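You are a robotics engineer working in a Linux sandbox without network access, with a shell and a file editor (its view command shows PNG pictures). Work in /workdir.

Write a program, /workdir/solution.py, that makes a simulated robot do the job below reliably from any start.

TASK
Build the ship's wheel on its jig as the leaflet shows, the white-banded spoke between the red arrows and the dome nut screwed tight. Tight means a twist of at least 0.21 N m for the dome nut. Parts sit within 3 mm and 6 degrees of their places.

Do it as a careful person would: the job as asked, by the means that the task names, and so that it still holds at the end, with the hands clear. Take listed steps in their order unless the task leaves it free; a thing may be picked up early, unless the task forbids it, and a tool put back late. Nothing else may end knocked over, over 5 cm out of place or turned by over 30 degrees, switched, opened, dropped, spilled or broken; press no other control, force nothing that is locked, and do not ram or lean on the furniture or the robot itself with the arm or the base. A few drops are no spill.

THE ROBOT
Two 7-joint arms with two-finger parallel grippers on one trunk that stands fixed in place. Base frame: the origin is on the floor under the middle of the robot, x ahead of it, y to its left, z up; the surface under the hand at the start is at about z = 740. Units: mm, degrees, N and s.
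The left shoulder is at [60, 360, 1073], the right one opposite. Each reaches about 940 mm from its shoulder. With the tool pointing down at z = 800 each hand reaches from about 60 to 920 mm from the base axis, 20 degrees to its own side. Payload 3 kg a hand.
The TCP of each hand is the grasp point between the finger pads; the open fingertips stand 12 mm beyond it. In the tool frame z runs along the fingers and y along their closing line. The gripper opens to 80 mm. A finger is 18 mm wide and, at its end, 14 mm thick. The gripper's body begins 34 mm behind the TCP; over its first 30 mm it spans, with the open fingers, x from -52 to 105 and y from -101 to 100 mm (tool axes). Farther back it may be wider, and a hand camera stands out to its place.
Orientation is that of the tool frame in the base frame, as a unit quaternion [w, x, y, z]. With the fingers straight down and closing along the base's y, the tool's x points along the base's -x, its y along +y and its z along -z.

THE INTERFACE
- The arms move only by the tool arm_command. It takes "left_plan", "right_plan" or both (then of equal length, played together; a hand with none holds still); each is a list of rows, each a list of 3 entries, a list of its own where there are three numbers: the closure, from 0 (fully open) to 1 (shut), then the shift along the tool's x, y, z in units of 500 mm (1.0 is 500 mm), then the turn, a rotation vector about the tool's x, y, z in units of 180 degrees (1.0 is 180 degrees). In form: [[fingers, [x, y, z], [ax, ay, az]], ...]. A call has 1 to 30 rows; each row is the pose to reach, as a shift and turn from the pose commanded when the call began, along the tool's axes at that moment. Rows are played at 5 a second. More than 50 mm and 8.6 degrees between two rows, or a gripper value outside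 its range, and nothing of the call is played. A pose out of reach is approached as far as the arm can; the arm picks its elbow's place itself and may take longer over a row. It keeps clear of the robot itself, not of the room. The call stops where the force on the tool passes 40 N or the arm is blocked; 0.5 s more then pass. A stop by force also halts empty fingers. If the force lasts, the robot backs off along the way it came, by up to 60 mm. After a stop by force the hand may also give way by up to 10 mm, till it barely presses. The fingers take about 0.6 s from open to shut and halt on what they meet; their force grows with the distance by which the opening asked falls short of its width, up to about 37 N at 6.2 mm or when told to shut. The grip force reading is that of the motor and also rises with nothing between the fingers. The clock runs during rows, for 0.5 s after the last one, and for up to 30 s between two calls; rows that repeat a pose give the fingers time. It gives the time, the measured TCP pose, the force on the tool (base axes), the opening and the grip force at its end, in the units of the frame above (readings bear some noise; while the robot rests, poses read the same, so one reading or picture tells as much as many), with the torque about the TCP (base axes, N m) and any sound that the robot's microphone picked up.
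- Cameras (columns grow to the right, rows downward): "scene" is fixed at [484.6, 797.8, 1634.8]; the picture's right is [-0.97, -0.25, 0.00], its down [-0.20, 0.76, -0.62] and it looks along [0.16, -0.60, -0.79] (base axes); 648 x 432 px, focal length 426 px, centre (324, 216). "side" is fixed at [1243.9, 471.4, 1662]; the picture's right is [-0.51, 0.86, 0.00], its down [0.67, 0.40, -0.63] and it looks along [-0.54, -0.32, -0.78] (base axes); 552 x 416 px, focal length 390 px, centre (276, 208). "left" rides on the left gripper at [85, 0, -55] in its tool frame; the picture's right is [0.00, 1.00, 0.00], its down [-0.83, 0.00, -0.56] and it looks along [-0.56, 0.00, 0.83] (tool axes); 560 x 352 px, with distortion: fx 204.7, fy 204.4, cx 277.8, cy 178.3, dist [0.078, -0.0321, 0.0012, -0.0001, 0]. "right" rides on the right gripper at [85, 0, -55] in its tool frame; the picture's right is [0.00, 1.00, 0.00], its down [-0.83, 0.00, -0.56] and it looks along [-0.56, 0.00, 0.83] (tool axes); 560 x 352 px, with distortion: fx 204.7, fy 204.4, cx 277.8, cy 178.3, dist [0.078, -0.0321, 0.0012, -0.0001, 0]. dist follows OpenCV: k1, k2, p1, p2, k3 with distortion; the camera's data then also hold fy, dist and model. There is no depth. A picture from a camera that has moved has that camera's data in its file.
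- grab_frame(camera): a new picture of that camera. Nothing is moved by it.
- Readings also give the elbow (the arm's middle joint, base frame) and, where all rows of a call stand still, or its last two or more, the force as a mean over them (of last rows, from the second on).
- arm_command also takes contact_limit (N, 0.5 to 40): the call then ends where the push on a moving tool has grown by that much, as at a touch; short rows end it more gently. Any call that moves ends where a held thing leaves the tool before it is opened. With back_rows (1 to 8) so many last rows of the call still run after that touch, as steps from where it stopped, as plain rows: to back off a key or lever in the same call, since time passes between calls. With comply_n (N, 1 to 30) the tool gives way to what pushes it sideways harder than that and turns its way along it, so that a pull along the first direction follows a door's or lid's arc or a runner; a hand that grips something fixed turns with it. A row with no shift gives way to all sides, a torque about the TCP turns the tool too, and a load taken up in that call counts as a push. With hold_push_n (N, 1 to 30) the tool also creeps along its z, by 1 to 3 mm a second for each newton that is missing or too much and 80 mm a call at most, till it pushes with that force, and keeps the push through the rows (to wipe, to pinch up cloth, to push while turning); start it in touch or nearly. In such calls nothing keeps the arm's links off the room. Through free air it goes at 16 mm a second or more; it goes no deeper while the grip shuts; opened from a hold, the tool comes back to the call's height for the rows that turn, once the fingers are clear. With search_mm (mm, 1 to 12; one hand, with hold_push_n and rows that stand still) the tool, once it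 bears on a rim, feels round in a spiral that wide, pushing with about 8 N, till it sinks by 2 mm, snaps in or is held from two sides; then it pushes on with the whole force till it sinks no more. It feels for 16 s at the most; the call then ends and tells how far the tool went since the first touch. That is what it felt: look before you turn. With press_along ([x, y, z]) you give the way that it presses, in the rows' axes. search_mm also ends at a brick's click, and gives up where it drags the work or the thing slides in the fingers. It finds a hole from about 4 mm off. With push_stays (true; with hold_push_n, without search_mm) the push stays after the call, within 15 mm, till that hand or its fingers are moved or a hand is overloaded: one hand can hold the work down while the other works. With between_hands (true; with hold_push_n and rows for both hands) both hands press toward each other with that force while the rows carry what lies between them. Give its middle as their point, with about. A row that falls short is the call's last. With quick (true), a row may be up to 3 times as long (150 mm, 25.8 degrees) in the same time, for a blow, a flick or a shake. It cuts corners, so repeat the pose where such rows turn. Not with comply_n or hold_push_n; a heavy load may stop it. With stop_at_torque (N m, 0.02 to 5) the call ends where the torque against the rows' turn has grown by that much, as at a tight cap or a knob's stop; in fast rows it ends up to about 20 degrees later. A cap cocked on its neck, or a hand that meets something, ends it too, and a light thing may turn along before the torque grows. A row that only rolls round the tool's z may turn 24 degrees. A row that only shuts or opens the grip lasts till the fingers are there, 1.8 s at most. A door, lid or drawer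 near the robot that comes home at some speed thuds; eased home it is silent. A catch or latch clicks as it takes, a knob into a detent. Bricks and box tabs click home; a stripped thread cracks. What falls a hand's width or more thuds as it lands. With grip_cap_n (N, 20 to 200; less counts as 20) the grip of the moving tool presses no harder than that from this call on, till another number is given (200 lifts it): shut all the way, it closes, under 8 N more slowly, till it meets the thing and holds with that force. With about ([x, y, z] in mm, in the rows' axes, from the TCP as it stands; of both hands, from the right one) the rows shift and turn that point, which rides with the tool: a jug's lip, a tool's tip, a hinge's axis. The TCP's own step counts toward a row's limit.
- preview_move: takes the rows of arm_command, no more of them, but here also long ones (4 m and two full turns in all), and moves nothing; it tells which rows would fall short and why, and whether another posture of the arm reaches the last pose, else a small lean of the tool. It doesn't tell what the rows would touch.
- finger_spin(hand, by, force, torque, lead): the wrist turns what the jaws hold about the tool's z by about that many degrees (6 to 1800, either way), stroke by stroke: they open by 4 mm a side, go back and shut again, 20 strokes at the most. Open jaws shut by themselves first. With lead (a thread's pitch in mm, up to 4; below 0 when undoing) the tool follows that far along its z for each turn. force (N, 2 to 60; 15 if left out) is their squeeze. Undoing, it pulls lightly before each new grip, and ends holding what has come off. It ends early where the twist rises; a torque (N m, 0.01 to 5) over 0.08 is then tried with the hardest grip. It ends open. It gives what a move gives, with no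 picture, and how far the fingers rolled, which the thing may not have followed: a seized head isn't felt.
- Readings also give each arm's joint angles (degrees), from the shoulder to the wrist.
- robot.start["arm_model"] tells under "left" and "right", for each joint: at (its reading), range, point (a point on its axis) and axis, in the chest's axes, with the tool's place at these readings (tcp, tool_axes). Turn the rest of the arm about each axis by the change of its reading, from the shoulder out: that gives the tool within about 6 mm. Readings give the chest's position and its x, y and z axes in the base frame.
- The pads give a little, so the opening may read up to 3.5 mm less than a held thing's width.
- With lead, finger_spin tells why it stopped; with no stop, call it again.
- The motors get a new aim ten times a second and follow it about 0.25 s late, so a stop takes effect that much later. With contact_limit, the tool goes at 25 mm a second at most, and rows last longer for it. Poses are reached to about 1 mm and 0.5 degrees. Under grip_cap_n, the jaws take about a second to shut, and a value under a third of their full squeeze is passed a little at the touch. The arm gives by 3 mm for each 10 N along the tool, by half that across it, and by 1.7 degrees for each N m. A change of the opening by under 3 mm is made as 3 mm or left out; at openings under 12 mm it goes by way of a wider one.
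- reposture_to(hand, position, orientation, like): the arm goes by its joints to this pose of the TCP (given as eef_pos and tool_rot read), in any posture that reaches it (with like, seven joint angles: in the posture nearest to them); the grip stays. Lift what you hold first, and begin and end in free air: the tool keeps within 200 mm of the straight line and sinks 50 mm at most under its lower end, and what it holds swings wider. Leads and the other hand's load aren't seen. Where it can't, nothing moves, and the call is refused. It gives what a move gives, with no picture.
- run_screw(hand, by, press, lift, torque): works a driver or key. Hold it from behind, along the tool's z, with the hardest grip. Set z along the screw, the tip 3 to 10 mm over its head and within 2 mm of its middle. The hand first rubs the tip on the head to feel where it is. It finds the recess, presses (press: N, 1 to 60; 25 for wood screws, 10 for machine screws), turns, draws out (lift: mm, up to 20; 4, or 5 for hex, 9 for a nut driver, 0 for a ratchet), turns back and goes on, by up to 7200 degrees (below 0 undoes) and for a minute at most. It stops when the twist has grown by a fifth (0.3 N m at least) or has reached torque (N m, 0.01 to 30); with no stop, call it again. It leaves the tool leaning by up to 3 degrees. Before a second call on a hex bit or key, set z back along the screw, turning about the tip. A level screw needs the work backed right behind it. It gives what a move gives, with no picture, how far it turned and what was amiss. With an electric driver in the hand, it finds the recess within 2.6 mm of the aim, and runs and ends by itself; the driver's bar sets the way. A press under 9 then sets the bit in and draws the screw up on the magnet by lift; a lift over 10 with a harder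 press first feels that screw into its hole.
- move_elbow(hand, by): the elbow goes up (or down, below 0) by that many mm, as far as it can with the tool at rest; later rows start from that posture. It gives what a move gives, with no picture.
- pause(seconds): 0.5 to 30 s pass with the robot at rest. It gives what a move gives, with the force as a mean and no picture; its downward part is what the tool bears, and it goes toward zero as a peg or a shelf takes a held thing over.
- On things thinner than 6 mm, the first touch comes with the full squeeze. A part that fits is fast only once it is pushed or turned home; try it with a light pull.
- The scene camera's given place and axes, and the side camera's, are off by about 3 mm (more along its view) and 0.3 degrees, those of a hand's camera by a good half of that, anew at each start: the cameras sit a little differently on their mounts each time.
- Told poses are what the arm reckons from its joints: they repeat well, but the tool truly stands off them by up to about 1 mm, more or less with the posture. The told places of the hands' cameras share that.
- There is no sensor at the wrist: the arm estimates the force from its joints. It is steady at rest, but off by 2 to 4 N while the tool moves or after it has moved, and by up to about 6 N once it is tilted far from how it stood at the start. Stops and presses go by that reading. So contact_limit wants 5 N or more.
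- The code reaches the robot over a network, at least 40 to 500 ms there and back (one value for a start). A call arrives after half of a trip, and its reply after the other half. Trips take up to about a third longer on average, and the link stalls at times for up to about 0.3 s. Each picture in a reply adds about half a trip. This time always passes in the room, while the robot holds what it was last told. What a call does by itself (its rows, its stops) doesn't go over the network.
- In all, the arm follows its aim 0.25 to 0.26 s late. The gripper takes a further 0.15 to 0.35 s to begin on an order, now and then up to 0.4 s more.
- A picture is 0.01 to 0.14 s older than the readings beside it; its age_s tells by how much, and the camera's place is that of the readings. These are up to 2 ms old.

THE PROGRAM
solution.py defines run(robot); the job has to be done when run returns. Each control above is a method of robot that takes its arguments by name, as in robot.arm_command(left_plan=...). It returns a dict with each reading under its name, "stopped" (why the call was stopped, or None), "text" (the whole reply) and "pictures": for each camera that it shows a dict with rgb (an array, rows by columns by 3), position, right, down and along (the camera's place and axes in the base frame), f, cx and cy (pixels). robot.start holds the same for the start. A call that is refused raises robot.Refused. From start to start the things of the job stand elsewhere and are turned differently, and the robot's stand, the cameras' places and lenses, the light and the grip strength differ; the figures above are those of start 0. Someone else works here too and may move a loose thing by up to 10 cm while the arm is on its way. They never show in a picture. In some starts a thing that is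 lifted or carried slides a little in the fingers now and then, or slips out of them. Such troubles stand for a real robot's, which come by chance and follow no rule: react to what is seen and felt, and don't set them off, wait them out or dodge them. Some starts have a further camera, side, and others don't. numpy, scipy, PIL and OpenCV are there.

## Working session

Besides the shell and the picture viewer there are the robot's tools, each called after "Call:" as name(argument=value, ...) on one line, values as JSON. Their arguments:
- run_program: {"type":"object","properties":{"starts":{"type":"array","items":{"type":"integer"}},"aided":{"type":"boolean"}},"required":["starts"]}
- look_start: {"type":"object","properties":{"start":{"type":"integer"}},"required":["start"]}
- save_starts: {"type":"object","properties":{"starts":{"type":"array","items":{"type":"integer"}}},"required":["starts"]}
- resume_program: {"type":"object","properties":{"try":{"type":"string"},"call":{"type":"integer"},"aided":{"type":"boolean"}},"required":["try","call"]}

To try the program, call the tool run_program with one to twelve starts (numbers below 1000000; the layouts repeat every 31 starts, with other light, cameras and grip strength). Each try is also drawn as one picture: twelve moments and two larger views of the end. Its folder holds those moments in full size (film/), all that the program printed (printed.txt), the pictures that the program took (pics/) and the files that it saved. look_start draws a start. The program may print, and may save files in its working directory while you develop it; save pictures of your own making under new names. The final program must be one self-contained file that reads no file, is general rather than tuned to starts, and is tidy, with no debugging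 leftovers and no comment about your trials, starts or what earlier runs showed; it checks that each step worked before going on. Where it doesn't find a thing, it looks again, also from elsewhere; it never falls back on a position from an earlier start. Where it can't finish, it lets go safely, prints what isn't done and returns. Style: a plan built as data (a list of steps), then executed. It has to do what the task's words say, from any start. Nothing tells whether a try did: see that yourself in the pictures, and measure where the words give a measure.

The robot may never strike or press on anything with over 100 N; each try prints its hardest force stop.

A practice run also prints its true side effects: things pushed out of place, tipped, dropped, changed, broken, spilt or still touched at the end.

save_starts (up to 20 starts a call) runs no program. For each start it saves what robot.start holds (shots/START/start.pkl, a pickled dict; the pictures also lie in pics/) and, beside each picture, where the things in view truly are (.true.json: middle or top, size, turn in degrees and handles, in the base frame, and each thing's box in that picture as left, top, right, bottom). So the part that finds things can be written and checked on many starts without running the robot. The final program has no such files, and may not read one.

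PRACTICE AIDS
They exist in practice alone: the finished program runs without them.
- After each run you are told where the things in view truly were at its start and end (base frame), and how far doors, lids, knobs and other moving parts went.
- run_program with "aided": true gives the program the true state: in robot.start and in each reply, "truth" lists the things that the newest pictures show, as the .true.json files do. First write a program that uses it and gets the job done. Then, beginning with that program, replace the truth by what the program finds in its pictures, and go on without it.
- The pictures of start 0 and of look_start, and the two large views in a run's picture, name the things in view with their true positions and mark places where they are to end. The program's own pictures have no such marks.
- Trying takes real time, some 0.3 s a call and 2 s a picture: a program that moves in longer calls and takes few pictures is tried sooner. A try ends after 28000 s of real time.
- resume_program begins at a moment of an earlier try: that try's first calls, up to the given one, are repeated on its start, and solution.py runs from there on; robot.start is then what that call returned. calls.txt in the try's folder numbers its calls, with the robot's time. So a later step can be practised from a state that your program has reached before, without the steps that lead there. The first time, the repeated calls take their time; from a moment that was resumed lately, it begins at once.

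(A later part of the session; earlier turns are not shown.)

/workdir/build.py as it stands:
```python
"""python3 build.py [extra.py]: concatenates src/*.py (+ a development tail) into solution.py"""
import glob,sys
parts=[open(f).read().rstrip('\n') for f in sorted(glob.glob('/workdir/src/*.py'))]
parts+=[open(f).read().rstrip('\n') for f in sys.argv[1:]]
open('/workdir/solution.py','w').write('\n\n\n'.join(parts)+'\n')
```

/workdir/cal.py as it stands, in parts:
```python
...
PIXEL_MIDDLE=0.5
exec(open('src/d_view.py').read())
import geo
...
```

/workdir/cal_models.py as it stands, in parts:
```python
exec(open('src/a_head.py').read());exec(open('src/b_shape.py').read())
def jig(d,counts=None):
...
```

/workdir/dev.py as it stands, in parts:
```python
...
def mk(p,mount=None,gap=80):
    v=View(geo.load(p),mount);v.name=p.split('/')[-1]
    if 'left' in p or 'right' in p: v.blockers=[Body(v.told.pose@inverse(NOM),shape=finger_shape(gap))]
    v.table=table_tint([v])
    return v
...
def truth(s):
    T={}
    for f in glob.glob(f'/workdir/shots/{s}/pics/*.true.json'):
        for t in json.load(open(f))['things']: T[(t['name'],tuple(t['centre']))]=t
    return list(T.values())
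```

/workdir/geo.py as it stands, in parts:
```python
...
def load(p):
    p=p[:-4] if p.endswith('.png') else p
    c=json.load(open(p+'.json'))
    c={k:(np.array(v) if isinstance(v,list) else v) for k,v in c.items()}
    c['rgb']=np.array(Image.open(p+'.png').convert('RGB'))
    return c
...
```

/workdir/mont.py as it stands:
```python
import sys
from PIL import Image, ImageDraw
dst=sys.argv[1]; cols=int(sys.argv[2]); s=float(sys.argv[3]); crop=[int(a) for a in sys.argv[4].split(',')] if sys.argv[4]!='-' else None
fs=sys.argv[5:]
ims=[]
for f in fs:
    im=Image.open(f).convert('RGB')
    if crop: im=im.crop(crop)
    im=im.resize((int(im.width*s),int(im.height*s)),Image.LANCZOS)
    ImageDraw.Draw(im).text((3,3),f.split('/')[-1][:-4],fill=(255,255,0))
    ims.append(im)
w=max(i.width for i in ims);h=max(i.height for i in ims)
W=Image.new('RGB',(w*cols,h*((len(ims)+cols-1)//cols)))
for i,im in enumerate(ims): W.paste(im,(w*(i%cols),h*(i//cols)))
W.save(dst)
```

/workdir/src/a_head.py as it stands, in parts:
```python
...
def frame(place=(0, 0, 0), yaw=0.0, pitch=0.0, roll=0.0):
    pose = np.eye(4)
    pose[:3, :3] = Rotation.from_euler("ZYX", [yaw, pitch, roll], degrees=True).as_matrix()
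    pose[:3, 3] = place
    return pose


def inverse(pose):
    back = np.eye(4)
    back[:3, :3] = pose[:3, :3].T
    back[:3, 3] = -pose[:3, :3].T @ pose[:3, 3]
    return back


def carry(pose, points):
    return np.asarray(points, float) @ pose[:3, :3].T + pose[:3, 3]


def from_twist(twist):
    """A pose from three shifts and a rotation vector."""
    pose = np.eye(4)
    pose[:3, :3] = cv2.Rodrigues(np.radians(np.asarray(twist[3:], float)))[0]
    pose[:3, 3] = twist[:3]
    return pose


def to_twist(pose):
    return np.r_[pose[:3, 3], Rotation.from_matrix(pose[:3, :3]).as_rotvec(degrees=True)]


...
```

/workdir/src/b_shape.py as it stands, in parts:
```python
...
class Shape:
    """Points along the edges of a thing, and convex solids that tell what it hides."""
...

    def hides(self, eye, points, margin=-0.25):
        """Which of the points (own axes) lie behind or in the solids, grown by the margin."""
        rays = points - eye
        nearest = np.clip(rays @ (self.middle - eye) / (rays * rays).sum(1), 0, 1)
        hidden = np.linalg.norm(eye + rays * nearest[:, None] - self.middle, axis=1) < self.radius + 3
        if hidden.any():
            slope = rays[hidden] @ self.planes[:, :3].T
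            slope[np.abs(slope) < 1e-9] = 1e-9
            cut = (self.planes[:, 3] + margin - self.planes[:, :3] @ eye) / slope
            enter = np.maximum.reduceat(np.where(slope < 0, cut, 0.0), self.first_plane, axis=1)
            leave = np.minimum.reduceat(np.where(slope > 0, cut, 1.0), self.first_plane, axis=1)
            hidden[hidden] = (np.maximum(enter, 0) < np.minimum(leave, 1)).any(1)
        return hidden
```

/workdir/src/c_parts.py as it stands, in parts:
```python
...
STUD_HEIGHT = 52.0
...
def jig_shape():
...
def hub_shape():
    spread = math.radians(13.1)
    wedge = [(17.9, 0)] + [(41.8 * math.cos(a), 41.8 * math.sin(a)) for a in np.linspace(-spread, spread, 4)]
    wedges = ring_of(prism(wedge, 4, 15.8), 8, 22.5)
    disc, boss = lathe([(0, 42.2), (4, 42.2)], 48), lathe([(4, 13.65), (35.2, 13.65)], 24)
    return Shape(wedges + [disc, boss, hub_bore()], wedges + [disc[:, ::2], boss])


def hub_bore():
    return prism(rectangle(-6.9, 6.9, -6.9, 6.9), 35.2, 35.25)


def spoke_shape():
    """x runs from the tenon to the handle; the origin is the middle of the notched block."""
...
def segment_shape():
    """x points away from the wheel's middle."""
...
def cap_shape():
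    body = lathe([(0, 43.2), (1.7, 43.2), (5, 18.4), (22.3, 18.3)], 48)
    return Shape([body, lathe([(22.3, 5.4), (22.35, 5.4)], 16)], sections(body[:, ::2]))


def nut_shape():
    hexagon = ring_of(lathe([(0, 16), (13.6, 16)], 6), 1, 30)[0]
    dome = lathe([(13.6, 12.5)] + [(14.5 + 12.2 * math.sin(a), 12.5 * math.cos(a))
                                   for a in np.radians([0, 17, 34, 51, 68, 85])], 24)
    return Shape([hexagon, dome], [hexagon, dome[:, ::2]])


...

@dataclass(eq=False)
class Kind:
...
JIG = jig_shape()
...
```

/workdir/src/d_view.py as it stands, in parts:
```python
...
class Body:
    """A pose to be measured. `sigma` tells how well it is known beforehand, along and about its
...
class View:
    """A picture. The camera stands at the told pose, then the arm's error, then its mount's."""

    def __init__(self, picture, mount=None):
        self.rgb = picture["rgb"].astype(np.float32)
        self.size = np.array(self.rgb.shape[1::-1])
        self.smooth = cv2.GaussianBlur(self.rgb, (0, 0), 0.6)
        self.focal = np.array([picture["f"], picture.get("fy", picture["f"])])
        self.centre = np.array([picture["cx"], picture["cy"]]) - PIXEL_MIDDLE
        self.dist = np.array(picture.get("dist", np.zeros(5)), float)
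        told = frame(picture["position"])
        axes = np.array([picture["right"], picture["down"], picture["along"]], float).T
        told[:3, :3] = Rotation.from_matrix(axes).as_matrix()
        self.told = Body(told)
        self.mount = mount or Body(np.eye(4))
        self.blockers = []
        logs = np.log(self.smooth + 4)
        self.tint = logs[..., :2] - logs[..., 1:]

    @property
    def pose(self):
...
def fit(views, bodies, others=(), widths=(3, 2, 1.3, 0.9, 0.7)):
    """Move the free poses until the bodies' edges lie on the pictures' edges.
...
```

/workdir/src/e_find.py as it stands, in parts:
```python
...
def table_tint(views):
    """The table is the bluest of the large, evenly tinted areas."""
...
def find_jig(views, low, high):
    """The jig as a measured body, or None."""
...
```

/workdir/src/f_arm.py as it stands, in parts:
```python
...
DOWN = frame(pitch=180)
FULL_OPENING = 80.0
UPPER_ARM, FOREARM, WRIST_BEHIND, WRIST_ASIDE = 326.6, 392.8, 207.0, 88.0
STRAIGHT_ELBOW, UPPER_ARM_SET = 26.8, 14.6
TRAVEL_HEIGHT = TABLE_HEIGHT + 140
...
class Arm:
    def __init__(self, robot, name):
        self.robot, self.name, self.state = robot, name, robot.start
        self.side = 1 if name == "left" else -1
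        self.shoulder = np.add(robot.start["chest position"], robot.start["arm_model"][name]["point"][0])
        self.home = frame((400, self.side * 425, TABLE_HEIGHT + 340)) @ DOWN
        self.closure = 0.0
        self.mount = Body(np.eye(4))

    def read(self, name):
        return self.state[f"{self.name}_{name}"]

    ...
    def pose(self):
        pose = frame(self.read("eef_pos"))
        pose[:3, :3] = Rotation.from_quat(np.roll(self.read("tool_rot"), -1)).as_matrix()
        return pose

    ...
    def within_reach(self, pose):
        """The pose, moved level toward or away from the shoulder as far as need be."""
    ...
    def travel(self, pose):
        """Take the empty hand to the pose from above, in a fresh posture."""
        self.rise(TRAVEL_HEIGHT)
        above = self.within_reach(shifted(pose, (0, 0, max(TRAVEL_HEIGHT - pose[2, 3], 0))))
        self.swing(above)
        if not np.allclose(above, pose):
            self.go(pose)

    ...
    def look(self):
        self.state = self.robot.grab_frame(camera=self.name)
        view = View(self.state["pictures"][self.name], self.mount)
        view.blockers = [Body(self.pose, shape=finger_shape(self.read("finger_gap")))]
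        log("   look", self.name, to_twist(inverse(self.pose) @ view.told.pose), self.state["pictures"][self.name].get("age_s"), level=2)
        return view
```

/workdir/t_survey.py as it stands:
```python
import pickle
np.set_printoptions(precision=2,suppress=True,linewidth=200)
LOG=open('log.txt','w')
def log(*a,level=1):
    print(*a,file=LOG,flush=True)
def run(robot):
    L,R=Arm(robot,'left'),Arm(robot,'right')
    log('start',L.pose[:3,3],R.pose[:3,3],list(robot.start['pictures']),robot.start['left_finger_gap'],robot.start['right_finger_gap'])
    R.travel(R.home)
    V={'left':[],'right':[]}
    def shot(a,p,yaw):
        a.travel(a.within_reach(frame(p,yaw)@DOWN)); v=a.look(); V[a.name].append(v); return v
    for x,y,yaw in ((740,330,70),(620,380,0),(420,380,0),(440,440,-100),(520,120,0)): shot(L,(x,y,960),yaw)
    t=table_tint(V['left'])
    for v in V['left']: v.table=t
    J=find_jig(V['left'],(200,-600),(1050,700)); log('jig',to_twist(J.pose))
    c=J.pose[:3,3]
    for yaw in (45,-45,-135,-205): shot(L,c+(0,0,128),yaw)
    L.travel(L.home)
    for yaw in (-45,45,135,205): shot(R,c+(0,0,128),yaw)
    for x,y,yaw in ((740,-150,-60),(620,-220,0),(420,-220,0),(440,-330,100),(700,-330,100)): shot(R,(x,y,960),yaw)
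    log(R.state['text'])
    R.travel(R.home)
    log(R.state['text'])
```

Call:
run_program(starts=[0,13])

```text
start 0: the program crashed; ended at 4 s after 3 calls; force stops 0; side effects: none; picture: runs/007_start0/film.png
truly, at the start (base frame, mm): wheel hub middle [791.0, -93.0, 758.0], turned 5.0 degrees; wheel spoke middle [732.0, 451.0, 751.0], turned 89.0 degrees; rim segment middle [502.0, -221.0, 750.0], turned 164.0 degrees; wheel spoke middle [593.0, 386.0, 751.0], turned -94.0 degrees; rim segment middle [623.0, -426.0, 750.0], turned 56.0 degrees; king spoke middle [642.0, 489.0, 751.0], turned 90.0 degrees; rim segment middle [563.0, -112.0, 750.0], turned -3.0 degrees; wheel spoke middle [851.0, 463.0, 751.0], turned -113.0 degrees; rim segment middle [576.0, -231.0, 750.0], turned 11.0 degrees; wheel spoke middle [488.0, 432.0, 751.0], turned -86.0 degrees; rim segment middle [503.0, -29.0, 750.0], turned -11.0 degrees; wheel spoke middle [688.0, 439.0, 751.0], turned -90.0 degrees; rim segment middle [635.0, -270.0, 750.0], turned -4.0 degrees; wheel spoke middle [775.0, 436.0, 751.0], turned -90.0 degrees; rim segment middle [676.0, -155.0, 750.0], turned -2.0 degrees; wheel spoke middle [548.0, 464.0, 751.0], turned 90.0 degrees
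truly, at the end (base frame, mm): wheel hub middle [791.0, -93.0, 758.0], turned 5.0 degrees; wheel spoke middle [732.0, 451.0, 751.0], turned 89.0 degrees; rim segment middle [502.0, -221.0, 750.0], turned 164.0 degrees; wheel spoke middle [593.0, 386.0, 751.0], turned -94.0 degrees; rim segment middle [623.0, -426.0, 750.0], turned 56.0 degrees; king spoke middle [642.0, 489.0, 751.0], turned 90.0 degrees; rim segment middle [563.0, -112.0, 750.0], turned -3.0 degrees; wheel spoke middle [851.0, 463.0, 751.0], turned -113.0 degrees; rim segment middle [576.0, -231.0, 750.0], turned 11.0 degrees; wheel spoke middle [488.0, 432.0, 751.0], turned -86.0 degrees; rim segment middle [503.0, -29.0, 750.0], turned -11.0 degrees; wheel spoke middle [688.0, 439.0, 751.0], turned -90.0 degrees; rim segment middle [635.0, -270.0, 750.0], turned -4.0 degrees; wheel spoke middle [775.0, 436.0, 751.0], turned -90.0 degrees; rim segment middle [676.0, -155.0, 750.0], turned -2.0 degrees; wheel spoke middle [548.0, 464.0, 751.0], turned 90.0 degrees
Traceback (most recent call last):
  File "solution.py", line 791, in run
    for x,y,yaw in ((740,330,70),(620,380,0),(420,380,0),(440,440,-100),(520,120,0)): shot(L,(x,y,960),yaw)
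                                                                                      ~~~~^^^^^^^^^^^^^^^^^
  File "solution.py", line 790, in shot
    a.travel(a.within_reach(frame(p,yaw)@DOWN)); v=a.look(); V[a.name].append(v); return v
                                                   ~~~~~~^^
  File "solution.py", line 774, in look
    view.blockers = [Body(self.pose, shape=finger_shape(self.read("finger_gap")))]
                          ^^^^^^^^^
  File "solution.py", line 672, in pose
    pose = frame(self.read("eef_pos"))
                 ~~~~~~~~~^^^^^^^^^^^
  File "solution.py", line 668, in read
    return self.state[f"{self.name}_{name}"]
           ~~~~~~~~~~^^^^^^^^^^^^^^^^^^^^^^^
KeyError: 'left_eef_pos'

start 13: the program crashed; ended at 5 s after 3 calls; force stops 0; side effects: none; picture: runs/007_start13/film.png
truly, at the start (base frame, mm): wheel hub middle [631.0, -91.0, 758.0], turned -5.0 degrees; wheel spoke middle [529.0, 488.0, 751.0], turned 91.0 degrees; rim segment middle [320.0, -152.0, 750.0], turned 4.0 degrees; wheel spoke middle [387.0, 411.0, 751.0], turned -89.0 degrees; rim segment middle [414.0, -392.0, 750.0], turned 139.0 degrees; king spoke middle [437.0, 508.0, 751.0], turned 93.0 degrees; rim segment middle [384.0, -123.0, 750.0], turned -13.0 degrees; wheel spoke middle [641.0, 353.0, 751.0], turned 88.0 degrees; rim segment middle [538.0, -299.0, 750.0], turned -27.0 degrees; wheel spoke middle [284.0, 481.0, 751.0], turned -91.0 degrees; rim segment middle [574.0, -191.0, 750.0], turned 103.0 degrees; wheel spoke middle [487.0, 461.0, 751.0], turned -91.0 degrees; rim segment middle [413.0, -246.0, 750.0], turned -6.0 degrees; wheel spoke middle [589.0, 367.0, 751.0], turned -86.0 degrees; rim segment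 middle [482.0, -109.0, 750.0], turned -1.0 degrees; wheel spoke middle [336.0, 504.0, 751.0], turned 82.0 degrees
truly, at the end (base frame, mm): wheel hub middle [631.0, -91.0, 758.0], turned -5.0 degrees; wheel spoke middle [529.0, 488.0, 751.0], turned 91.0 degrees; rim segment middle [320.0, -152.0, 750.0], turned 4.0 degrees; wheel spoke middle [387.0, 411.0, 751.0], turned -89.0 degrees; rim segment middle [414.0, -392.0, 750.0], turned 139.0 degrees; king spoke middle [437.0, 508.0, 751.0], turned 93.0 degrees; rim segment middle [384.0, -123.0, 750.0], turned -13.0 degrees; wheel spoke middle [641.0, 353.0, 751.0], turned 88.0 degrees; rim segment middle [538.0, -299.0, 750.0], turned -27.0 degrees; wheel spoke middle [284.0, 481.0, 751.0], turned -91.0 degrees; rim segment middle [574.0, -191.0, 750.0], turned 103.0 degrees; wheel spoke middle [487.0, 461.0, 751.0], turned -91.0 degrees; rim segment middle [413.0, -246.0, 750.0], turned -6.0 degrees; wheel spoke middle [589.0, 367.0, 751.0], turned -86.0 degrees; rim segment middle [482.0, -109.0, 750.0], turned -1.0 degrees; wheel spoke middle [336.0, 504.0, 751.0], turned 82.0 degrees
Traceback (most recent call last):
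  File "solution.py", line 791, in run
    for x,y,yaw in ((740,330,70),(620,380,0),(420,380,0),(440,440,-100),(520,120,0)): shot(L,(x,y,960),yaw)
                                                                                      ~~~~^^^^^^^^^^^^^^^^^
  File "solution.py", line 790, in shot
    a.travel(a.within_reach(frame(p,yaw)@DOWN)); v=a.look(); V[a.name].append(v); return v
                                                   ~~~~~~^^
  File "solution.py", line 774, in look
    view.blockers = [Body(self.pose, shape=finger_shape(self.read("finger_gap")))]
                          ^^^^^^^^^
  File "solution.py", line 672, in pose
    pose = frame(self.read("eef_pos"))
                 ~~~~~~~~~^^^^^^^^^^^
  File "solution.py", line 668, in read
    return self.state[f"{self.name}_{name}"]
           ~~~~~~~~~~^^^^^^^^^^^^^^^^^^^^^^^
KeyError: 'left_eef_pos'
```

```bash
cd /workdir && python3 - <<'EOF'
s=open('src/f_arm.py').read()
s=s.replace('''        self.state = self.robot.grab_frame(camera=self.name)
        view = View(self.state["pictures"][self.name], self.mount)
''','''        view = View(self.robot.grab_frame(camera=self.name)["pictures"][self.name], self.mount)
''').replace(', self.state["pictures"][self.name].get("age_s")','')
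open('src/f_arm.py','w').write(s)
EOF
python3 build.py t_survey.py; cat runs/007_start0/log.txt; ls runs/007_start0
```

```text
start [ 677.6  114.2 1078.2] [ 462.5 -449.4 1055.6] ['scene', 'right', 'left', 'side'] 79.9 79.9
   swing right 1.2 [-0.3  -0.1   0.5   0.   -0.11  0.  ] [-11. -37.   0. 152.   0.  65. -11.] [-12. -37.   1. 152.   0.  65. -11.] 
   swing left 4.1 [ 0.52 -0.62 -0.2  -0.    0.   -0.05] [ 3. 29.  0. 94.  0. 57. 73.] [ 3. 29. -1. 94.  1. 57. 72.] 
calls.txt
film
film.png
log.txt
pics
printed.txt
solution.py
```

Call:
run_program(starts=[0,13])

```text
start 0: the program ran to its end; ended at 72 s after 39 calls; force stops 0; side effects: none; picture: runs/008_start0/film.png
truly, at the start (base frame, mm): wheel hub middle [791.0, -93.0, 758.0], turned 5.0 degrees; wheel spoke middle [732.0, 451.0, 751.0], turned 89.0 degrees; rim segment middle [502.0, -221.0, 750.0], turned 164.0 degrees; wheel spoke middle [593.0, 386.0, 751.0], turned -94.0 degrees; rim segment middle [623.0, -426.0, 750.0], turned 56.0 degrees; king spoke middle [642.0, 489.0, 751.0], turned 90.0 degrees; rim segment middle [563.0, -112.0, 750.0], turned -3.0 degrees; wheel spoke middle [851.0, 463.0, 751.0], turned -113.0 degrees; rim segment middle [576.0, -231.0, 750.0], turned 11.0 degrees; wheel spoke middle [488.0, 432.0, 751.0], turned -86.0 degrees; rim segment middle [503.0, -29.0, 750.0], turned -11.0 degrees; wheel spoke middle [688.0, 439.0, 751.0], turned -90.0 degrees; rim segment middle [635.0, -270.0, 750.0], turned -4.0 degrees; wheel spoke middle [775.0, 436.0, 751.0], turned -90.0 degrees; rim segment middle [676.0, -155.0, 750.0], turned -2.0 degrees; wheel spoke middle [548.0, 464.0, 751.0], turned 90.0 degrees
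truly, at the end (base frame, mm): wheel hub middle [791.0, -93.0, 758.0], turned 5.0 degrees; wheel spoke middle [732.0, 451.0, 751.0], turned 89.0 degrees; rim segment middle [502.0, -221.0, 750.0], turned 164.0 degrees; wheel spoke middle [593.0, 386.0, 751.0], turned -94.0 degrees; rim segment middle [623.0, -426.0, 750.0], turned 56.0 degrees; king spoke middle [642.0, 489.0, 751.0], turned 90.0 degrees; rim segment middle [563.0, -112.0, 750.0], turned -3.0 degrees; wheel spoke middle [851.0, 463.0, 751.0], turned -113.0 degrees; rim segment middle [576.0, -231.0, 750.0], turned 11.0 degrees; wheel spoke middle [488.0, 432.0, 751.0], turned -86.0 degrees; rim segment middle [503.0, -29.0, 750.0], turned -11.0 degrees; wheel spoke middle [688.0, 439.0, 751.0], turned -90.0 degrees; rim segment middle [635.0, -270.0, 750.0], turned -4.0 degrees; wheel spoke middle [775.0, 436.0, 751.0], turned -90.0 degrees; rim segment middle [676.0, -155.0, 750.0], turned -2.0 degrees; wheel spoke middle [548.0, 464.0, 751.0], turned 90.0 degrees

start 13: the program ran to its end; ended at 81 s after 39 calls; force stops 0; side effects: none; picture: runs/008_start13/film.png
truly, at the start (base frame, mm): wheel hub middle [631.0, -91.0, 758.0], turned -5.0 degrees; wheel spoke middle [529.0, 488.0, 751.0], turned 91.0 degrees; rim segment middle [320.0, -152.0, 750.0], turned 4.0 degrees; wheel spoke middle [387.0, 411.0, 751.0], turned -89.0 degrees; rim segment middle [414.0, -392.0, 750.0], turned 139.0 degrees; king spoke middle [437.0, 508.0, 751.0], turned 93.0 degrees; rim segment middle [384.0, -123.0, 750.0], turned -13.0 degrees; wheel spoke middle [641.0, 353.0, 751.0], turned 88.0 degrees; rim segment middle [538.0, -299.0, 750.0], turned -27.0 degrees;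 wheel spoke middle [284.0, 481.0, 751.0], turned -91.0 degrees; rim segment middle [574.0, -191.0, 750.0], turned 103.0 degrees; wheel spoke middle [487.0, 461.0, 751.0], turned -91.0 degrees; rim segment middle [413.0, -246.0, 750.0], turned -6.0 degrees; wheel spoke middle [589.0, 367.0, 751.0], turned -86.0 degrees; rim segment middle [482.0, -109.0, 750.0], turned -1.0 degrees; wheel spoke middle [336.0, 504.0, 751.0], turned 82.0 degrees
truly, at the end (base frame, mm): wheel hub middle [631.0, -91.0, 758.0], turned -5.0 degrees; wheel spoke middle [529.0, 488.0, 751.0], turned 91.0 degrees; rim segment middle [320.0, -152.0, 750.0], turned 4.0 degrees; wheel spoke middle [387.0, 411.0, 751.0], turned -89.0 degrees; rim segment middle [414.0, -392.0, 750.0], turned 139.0 degrees; king spoke middle [437.0, 508.0, 751.0], turned 93.0 degrees; rim segment middle [384.0, -123.0, 750.0], turned -13.0 degrees; wheel spoke middle [641.0, 353.0, 751.0], turned 88.0 degrees; rim segment middle [538.0, -299.0, 750.0], turned -27.0 degrees; wheel spoke middle [284.0, 481.0, 751.0], turned -91.0 degrees; rim segment middle [574.0, -191.0, 750.0], turned 103.0 degrees; wheel spoke middle [487.0, 461.0, 751.0], turned -91.0 degrees; rim segment middle [413.0, -246.0, 750.0], turned -6.0 degrees; wheel spoke middle [589.0, 367.0, 751.0], turned -86.0 degrees; rim segment middle [482.0, -109.0, 750.0], turned -1.0 degrees; wheel spoke middle [336.0, 504.0, 751.0], turned 82.0 degrees
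```

```bash
cd /workdir; cat runs/008_start0/log.txt | head -90 | cut -c1-170; ls runs/008_start0/pics | head -8; head -8 runs/008_start0/calls.txt | cut -c1-200
```

```text
start [ 677.6  114.2 1078.2] [ 462.5 -449.4 1055.6] ['scene', 'right', 'left', 'side'] 79.9 79.9
   swing right 1.2 [-0.3  -0.1   0.5   0.   -0.11  0.  ] [-11. -37.   0. 152.   0.  65. -11.] [-12. -37.   1. 152.   0.  65. -11.] 
   swing left 4.1 [ 0.52 -0.62 -0.2  -0.    0.   -0.05] [ 3. 29.  0. 94.  0. 57. 73.] [ 3. 29. -1. 94.  1. 57. 72.] 
   look left [ 84.56  -1.22 -54.4  -26.79 -26.78  87.13]
   swing left 3.7 [-0.1   0.1   1.1   0.23  0.11  0.11] [ -2.  10.   0. 123.   0.  47.  -2.] [ -3.  10.   1. 123.   0.  47.  -2.] 
   look left [ 84.01   0.31 -54.53 -26.77 -26.75  87.05]
   swing left 2.2 [-0.1  -0.2   0.4   0.23  0.    0.11] [ -3. -23.   0. 161.   0.  42.  -3.] [ -4. -23.   1. 161.   1.  42.  -4.] 
   look left [ 83.8    0.71 -54.4  -26.72 -26.67  87.1 ]
   swing left 3.8 [-0.26  0.25  0.6  -0.09 -0.07 -0.1 ] [ -12.  -18.    0.  156.    0.   42. -112.] [ -10.  -17.   -1.  156.   -0.   42. -111.] 
   look left [ 85.92   0.7  -54.31 -26.82 -26.88  87.03]
   swing left 4.5 [ 0.   -0.4   0.2  -0.23  0.11  0.  ] [ 28.   4.   0. 132.   0.  44.  28.] [ 18.   4.   9. 132.  -1.  45.  28.] 
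   look left [ 83.81   0.72 -54.43 -26.65 -26.8   87.11]
jig [686.23 120.12 753.24   0.     0.    -0.15]
   swing left 3.5 [ 0.18 -0.28 -0.36  0.15 -0.06 -0.03] [21. 34.  0. 99.  0. 47. 66.] [21. 34.  0. 99. -0. 47. 66.] 
   look left [ 83.95  -0.52 -54.29 -26.89 -26.82  87.07]
   swing left 3.3 [ 0.22 -0.11 -0.16 -0.09 -0.21 -0.08] [ 21.  34.   0.  99.   0.  47. -24.] [ 20.  34.   1.  99.  -1.  47. -23.] 
   look left [ 84.37   0.9  -54.61 -26.78 -26.72  86.95]
   swing left 3.3 [ 0.03 -0.5   0.04  0.04 -0.11 -0.03] [  21.   34.    0.   99.    0.   47. -114.] [  20.   34.    2.   99.   -1.   47. -113.] 
   look left [ 86.17   0.85 -54.46 -26.77 -26.9   86.99]
   swing left 3.0 [-0.32 -0.38 -0.16  0.11 -0.02  0.07] [  21.   34.    0.   99.    0.   47. -184.] [  19.   34.    2.   99.   -2.   47. -183.] 
   look left [ 86.02  -0.72 -54.64 -26.88 -26.76  87.04]
   swing left 5.3 [ 0.    0.7  -0.2   0.11  0.23  0.11] [-11. -37.   0. 152.   0.  65. -11.] [-11. -37.  -0. 152.   0.  65. -11.] 
   swing right 39.2 [-0.56 -0.04  0.34  0.17 -0.19 -0.33] [37. 60.  0. 53.  0. 67. 82.] [38. 60. -0. 52.  0. 68. 82.] 
   look right [ 86.23   0.06 -54.19 -26.81 -26.65  87.1 ]
   swing right 3.3 [ 0.18 -0.28  0.14 -0.    0.   -0.03] [37. 60.  0. 53.  0. 67. -8.] [36. 60.  2. 53. -2. 67. -7.] 
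   look right [ 85.14   0.75 -54.6  -26.8  -26.72  87.13]
   swing right 3.3 [ 0.77  0.53  0.34 -0.11  0.04 -0.23] [ 37.  60.   0.  53.   0.  67. -98.] [ 37.  60.   1.  53.  -1.  68. -98.] 
   look right [ 84.19   0.29 -54.34 -26.87 -26.86  87.17]
   swing right 2.8 [-0.14 -0.26 -0.46 -0.14  0.09 -0.07] [  37.   60.    0.   53.    0.   67. -168.] [  35.   60.    4.   53.   -4.   67. -166.] 
   look right [ 84.76  -0.34 -53.97 -26.82 -26.88  87.19]
   swing right 6.9 [ 0.06 -0.31  0.1  -0.07 -0.36  0.  ] [17. 35.  0. 85.  0. 60. 77.] [18. 35. -2. 85.  1. 60. 77.] 
   look right [ 85.33  -0.71 -54.03 -26.72 -26.7   87.03]
   swing right 2.8 [ 0.2   0.2  -0.3   0.   -0.11  0.23] [ 14.  13.   0. 120.   0.  48.  14.] [ 10.  12.   4. 120.  -1.  48.  15.] 
   look right [ 85.49   0.46 -53.97 -26.72 -26.72  87.04]
   swing right 2.3 [ 0.5   0.1   0.3   0.   -0.23  0.23] [ 21. -18.   0. 156.   0.  42.  21.] [ 20. -18.   2. 156.   1.  41.  21.] 
   look right [ 85.09   0.36 -54.44 -26.62 -26.67  87.09]
   swing right 3.9 [-0.06 -0.21 -0.3  -0.07 -0.09 -0.14] [  5. -19.   0. 157.   0.  42. -95.] [  6. -19.  -2. 157.  -1.  42. -95.] 
   look right [ 84.98   0.45 -54.13 -26.88 -26.79  87.2 ]
   swing right 2.7 [ 0.08  0.12  0.1   0.01 -0.16 -0.14] [  3.  22.   0. 105.   0.  53. -97.] [  2.  22.   1. 105.  -0.  53. -97.] 
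   look right [ 84.74   0.74 -54.04 -26.85 -26.85  87.13]
t: 68.4
left_eef_pos: [399.8, 425.5, 1080.2]
left_tool_rot: [-0.002, 0.001, 1.0, -0.001]
left_force: [-1.3, 0.2, 0.5]
left_wrist_torque: [0.09, -0.16, 0.09]
left_finger_gap: 79.9
left_grip_force: 0.0
left_joint angles: [-10.8, -37.0, -0.1, 152.0, 0.0, 65.2, -11.0]
left_elbow: [-62.1, 337.1, 1375.0]
right_eef_pos: [699.9, -330.1, 959.9]
right_tool_rot: [-0.001, 0.767, -0.642, -0.001]
right_force: [-2.6, -3.4, 1.3]
right_wrist_torque: [0.3, -0.33, 0.07]
right_finger_gap: 79.9
right_grip_force: 0.0
right_joint angles: [1.7, 22.5, 1.0, 104.8, -0.3, 52.8, -97.2]
right_elbow: [257.0, -353.0, 1332.9]
chest position: [0.1, -0.0, 1073.0]
chest axes: [[1.0, 0.0001, 0.0], [-0.0001, 1.0, 0.0], [0.0, 0.0, 1.0]]
   swing right 3.2 [ 0.    0.    0.3   0.   -0.11  0.  ] [-11. -37.   0. 152.   0.  65. -11.] [-11. -37.  -0. 152.  -0.  65. -11.] 
t: 71.6
left_eef_pos: [399.8, 425.2, 1080.2]
left_tool_rot: [-0.002, 0.002, 1.0, -0.001]
left_force: [-0.7, -0.1, 1.1]
left_wrist_torque: [0.16, -0.14, 0.08]
left_finger_gap: 79.9
left_grip_force: 0.1
left_joint angles: [-10.8, -37.0, -0.1, 152.0, 0.0, 65.2, -11.0]
left_elbow: [-62.1, 337.1, 1375.0]
right_eef_pos: [400.0, -425.0, 1079.7]
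right_tool_rot: [0.001, 0.0, 1.0, 0.0]
right_force: [1.3, -1.8, 1.0]
right_wrist_torque: [0.2, 0.23, 0.05]
right_finger_gap: 79.9
right_grip_force: 0.1
right_joint angles: [-10.6, -37.1, -0.2, 152.2, -0.1, 64.8, -10.6]
right_elbow: [-63.0, -337.0, 1374.9]
chest position: [0.0, -0.1, 1073.0]
chest axes: [[1.0, -0.0001, 0.0], [0.0001, 1.0, 0.0001], [0.0, -0.0001, 1.0]]
000_left.json
000_left.png
000_right.json
000_right.png
000_scene.json
000_scene.png
000_side.json
000_side.png
1 1.2 s reposture_to
2 4.1 s reposture_to
3 4.3 s grab_frame
4 7.8 s reposture_to
5 8.0 s grab_frame
6 10.0 s reposture_to
7 10.2 s grab_frame
8 13.8 s reposture_to
```

```bash
cd /workdir && ls runs/008_start13/pics/*.png | grep -v 000_ | xargs python3 mont.py v/a.png 4 0.7 - 
```

```text
(no output)
```

View /workdir/v/a.png

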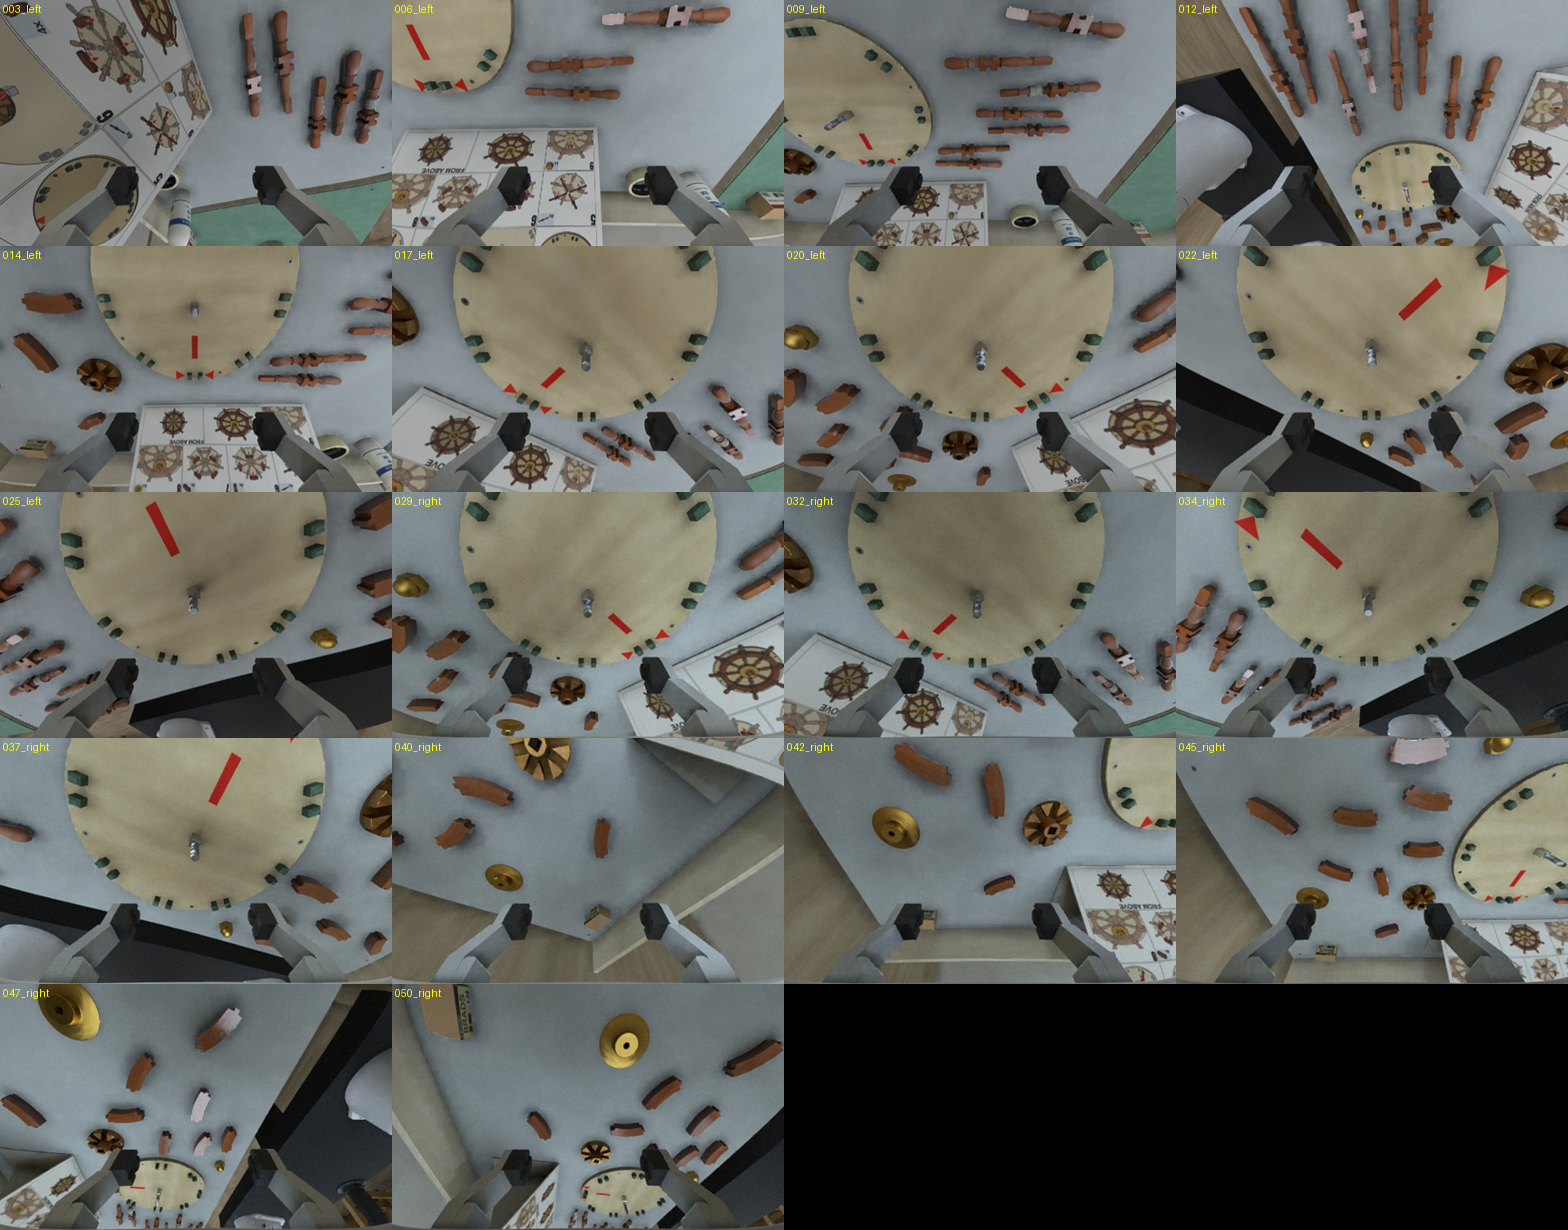

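```bash
cd /workdir && cat > k3.py <<'EOF'
exec(open('dev.py').read())
import re
for run in ('008_start0','008_start13'):
    files=sorted(f for f in glob.glob(f'runs/{run}/pics/*.png') if '000_' not in f)
    offs=[np.array(re.findall(r'-?\d+\.?\d*',l),float) for l in open(f'runs/{run}/log.txt') if 'look' in l]
    for mode in ('camera','tcp'):
        for h,idx in(('left',range(5,9)),('right',range(9,13))):
            M=Body(np.eye(4),(2,2,2,.3,.3,.3));V=[]
            for i in idx:
                v=mk(files[i],M)
                if mode=='tcp':
                    tool=v.told.pose@inverse(from_twist(offs[i])); v.told.prior[:3,3]=carry(tool,[85,0,-54.5])
                V.append(v)
            J=find_jig([mk(files[i]) for i in idx],(200,-600),(1050,700));p=J.pose;p[2,3]=752
            J=Body(p,(3,3,0,0,0,1),JIG)
            sh=fit(V,[J]);M0=M.twist.copy();M.sigma[:]=0;Jp=J.pose
            res=[]
            for v in V:
                b=Body(Jp,(1,1,1,0,0,1),JIG);fit([v],[b]);res.append(b.twist[[0,1,2,5]])
            print(run,mode,h,'jig',to_twist(Jp)[[0,1,5]],'mount',M0,'share %.2f'%sh[0],'spread',np.std(res,0))
R=[]
L={**pickle.load(open('lay0.pkl','rb')),**pickle.load(open('lay1.pkl','rb'))}
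for key in('spoke','segment','hub'):
    P=np.array([np.array(t['centre'][:2])-L[s][0][:2,3] for s in range(31) for t in truth(s) if key in t['name']]);print(key,P.min(0),P.max(0))
    P=np.array([np.array(t['centre'][:2]) for s in range(31) for t in truth(s) if key in t['name']]);print(key,P.min(0),P.max(0))
EOF
python3 k3.py
```

```text
008_start0 camera left jig [686.22 120.45  -0.08] mount [ 0.86 -1.31  0.3  -0.   -0.12 -0.11] share 0.89 spread [0.07 0.09 0.05 0.02]
008_start0 camera right jig [683.86 120.57  -0.05] mount [ 0.42 -0.44 -1.7  -0.15  0.16 -0.02] share 0.89 spread [0.12 0.1  0.13 0.02]
008_start0 tcp left jig [685.02 120.2   -0.06] mount [ 0.86 -1.32  0.27  0.   -0.11 -0.12] share 0.88 spread [0.06 0.07 0.09 0.02]
008_start0 tcp right jig [684.49 120.07   0.04] mount [ 0.51 -0.6  -1.59 -0.14  0.2  -0.11] share 0.87 spread [0.24 0.19 0.27 0.02]
008_start13 camera left jig [483.97 119.06   0.16] mount [-0.82  0.24  2.48 -0.07  0.06  0.03] share 0.89 spread [0.07 0.05 0.25 0.02]
008_start13 camera right jig [485.22 119.85   0.14] mount [ 0.14 -1.19 -3.02 -0.27  0.12 -0.07] share 0.89 spread [0.14 0.15 0.21 0.01]
008_start13 tcp left jig [484.67 119.84   0.06] mount [-0.64  0.44  2.18 -0.06 -0.02  0.12] share 0.89 spread [0.11 0.08 0.26 0.02]
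008_start13 tcp right jig [484.9  119.81   0.14] mount [ 0.25 -1.31 -2.98 -0.29  0.13 -0.07] share 0.90 spread [0.06 0.05 0.15 0.01]
spoke [-205.08  193.15] [221.62 393.13]
spoke [284. 282.] [897. 508.]
segment [-221.65 -546.62] [275.02  45.86]
segment [ 291. -498.] [918. 117.]
hub [  37.47 -288.85] [ 203.92 -150.56]
hub [ 591. -220.] [912. -29.]
```

```bash
cd /workdir && ls runs/008_start0/film | head -30; python3 -c "
from PIL import Image
import glob
for f in sorted(glob.glob('runs/008_start0/film/*'))[:3]: print(f,Image.open(f).size)
"
```

```text
00_0s.png
01_8s.png
02_14s.png
03_22s.png
04_28s.png
05_37s.png
06_44s.png
07_50s.png
08_57s.png
09_62s.png
10_68s.png
11_72s.png
runs/008_start0/film/00_0s.png (640, 400)
runs/008_start0/film/01_8s.png (640, 400)
runs/008_start0/film/02_14s.png (640, 400)
```

View /workdir/runs/008_start0/film.png

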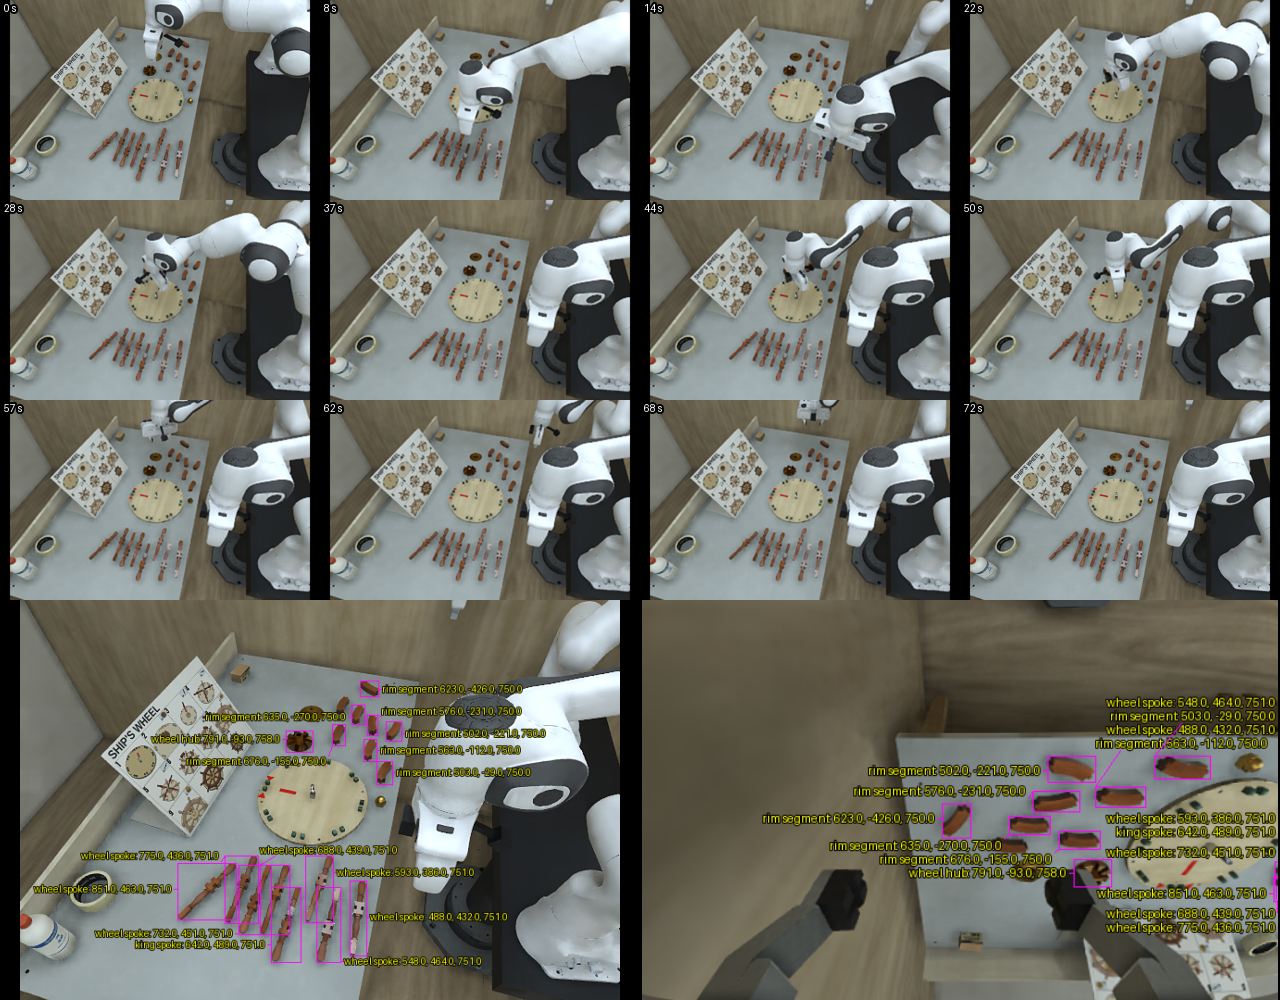

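```bash
cd /workdir && python3 - <<'EOF'
s=open('src/b_shape.py').read()
s=s.replace('''    def hides(self, eye''','''    def distance(self, points):
        """About how far the nearest of the points (own axes) lies outside the solids."""
        points = points[np.linalg.norm(points - self.middle, axis=1) < self.radius + 20]
        heights = points @ self.planes[:, :3].T - self.planes[:, 3]
        return float(np.maximum.reduceat(heights, self.first_plane, axis=1).min(initial=20))

    def hides(self, eye''')
open('src/b_shape.py','w').write(s)

s=open('src/c_parts.py').read()
i=s.index('@dataclass(eq=False)')
s=s[:i]+'''def gripper_points(opening):
    """Points on the fingers and on the front of the gripper's body, in the tool's axes."""
    fingers = [(x, side * (opening / 2 + share * thickness), z)
               for side in (-1, 1) for x in (-9, -3, 3, 9) for share in (0, 0.5, 1)
               for z, thickness in ((12, 14), (6, 14), (0, 14), (-7, 15), (-15, 17), (-24, 21))]
    body = [(x, y, -34) for x in np.linspace(-52, 105, 17) for y in np.linspace(-101, 101, 21)]
    return np.array(fingers + body, float)


@dataclass(frozen=True, eq=False)
class Kind:
    name: str
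    shape: Shape
    stuff: str      # "wood" or "brass"
    rest: float     # height of its origin over what it lies on
    period: float   # it fits the same after this turn about its z; 0 if it is round
    width: float    # between the fingers
    ledge: float    # height, from its origin, of what lies under the fingertips
    turns: range    # of the tool about its z, at which the fingers can take it
    depth: float    # how far it sinks from the first thing that it may touch into its seat


JIG = jig_shape()
HUB = Kind("hub", hub_shape(), "brass", 0, 90, 27.3, 15.8, range(0, 360, 30), STUD_HEIGHT)
SPOKE = Kind("spoke", spoke_shape(), "wood", 11, 360, 21.6, -11, range(0, 360, 180), 11)
SEGMENT = Kind("segment", segment_shape(), "wood", 10, 360, 25.7, -10, range(90, 360, 180), 22)
CAP = Kind("cap", cap_shape(), "brass", 0, 0, 36.8, 5, range(0, 360, 30), 36)
NUT = Kind("nut", nut_shape(), "brass", 0, 60, 27.7, 0, range(30, 360, 60), 0)
KINDS = (SPOKE, SEGMENT, HUB, CAP, NUT)
BORE = Shape([hub_bore()], [hub_bore()], spacing=0.8)


@dataclass(eq=False)
class Part:
    kind: Kind
    pose: np.ndarray
    banded: bool = False

    @property
    def shape(self):
        return self.kind.shape
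'''
open('src/c_parts.py','w').write(s)

s=open('src/f_arm.py').read()
s=s.replace('''        view = View(self.robot.grab_frame(camera=self.name)["pictures"][self.name], self.mount)
''','''        picture = self.robot.grab_frame(camera=self.name)["pictures"][self.name]
        view = View({**picture, "position": carry(self.pose, CAMERA_PLACE)}, self.mount, self.table)
''').replace('''        log("   look", self.name, to_twist(inverse(self.pose) @ view.told.pose), level=2)
''','''        keep(self, view)
''').replace('''        self.mount = Body(np.eye(4))
''','''        self.mount = Body(np.eye(4))
        self.table = None
''').replace('''FULL_OPENING = 80.0
''','''FULL_OPENING = 80.0
CAMERA_PLACE = (85, 0, -54.5)
''')
open('src/f_arm.py','w').write(s)

s=open('src/d_view.py').read()
s=s.replace('def __init__(self, picture, mount=None):','def __init__(self, picture, mount=None, table=None):')
s=s.replace('''        self.tint = logs[..., :2] - logs[..., 1:]
''','''        self.tint = logs[..., :2] - logs[..., 1:]
        self.table = table_tint([self]) if table is None else table
''')
open('src/d_view.py','w').write(s)
EOF
cat > devtail.py <<'EOF'
import pickle, time
np.set_printoptions(precision=2,suppress=True,linewidth=200)
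LOG=open('log.txt','w')
KEPT=[]
def log(*a,level=1):
    print(*a,file=LOG,flush=True)
def keep(arm,view):
    KEPT.append(dict(name=arm.name,tcp=arm.pose,gap=arm.read('finger_gap'),mount=arm.mount.pose,table=arm.table,t=arm.state['t']))
    log('   look',len(KEPT)-1,arm.name,'t',arm.state['t'],level=2)
    pickle.dump(KEPT,open('kept.pkl','wb'))
EOF
cat > t_survey.py <<'EOF'
def run(robot):
    L,R=Arm(robot,'left'),Arm(robot,'right')
    log('start',L.pose[:3,3],R.pose[:3,3],list(robot.start['pictures']),robot.start['left_finger_gap'],robot.start['right_finger_gap'])
    R.travel(R.home)
    def shot(a,p,yaw):
        a.travel(a.within_reach(frame(p,yaw)@DOWN)); return a.look()
    v=shot(L,(450,100,1020),0)
    J=find_jig([v],(200,-600),(1050,700)); log('jig',to_twist(J.pose))
    c=J.pose[:3,3]
    for yaw in (45,-45,-135,-205): shot(L,c+(0,0,128),yaw)
    for x,y,yaw in ((-60,400,-100),(-130,310,0),(70,310,0)): shot(L,c+(x,y,208),yaw)
    L.travel(L.home)
    for yaw in (-45,45,135,205): shot(R,c+(0,0,128),yaw)
    for x,y,yaw in ((70,-260,0),(-130,-220,0),(-80,-430,100),(60,-450,0)): shot(R,c+(x,y,208),yaw)
    R.travel(R.home)
EOF
python3 build.py devtail.py t_survey.py && python3 -c "import solution" && rm log.txt
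```

```text
(no output)
```

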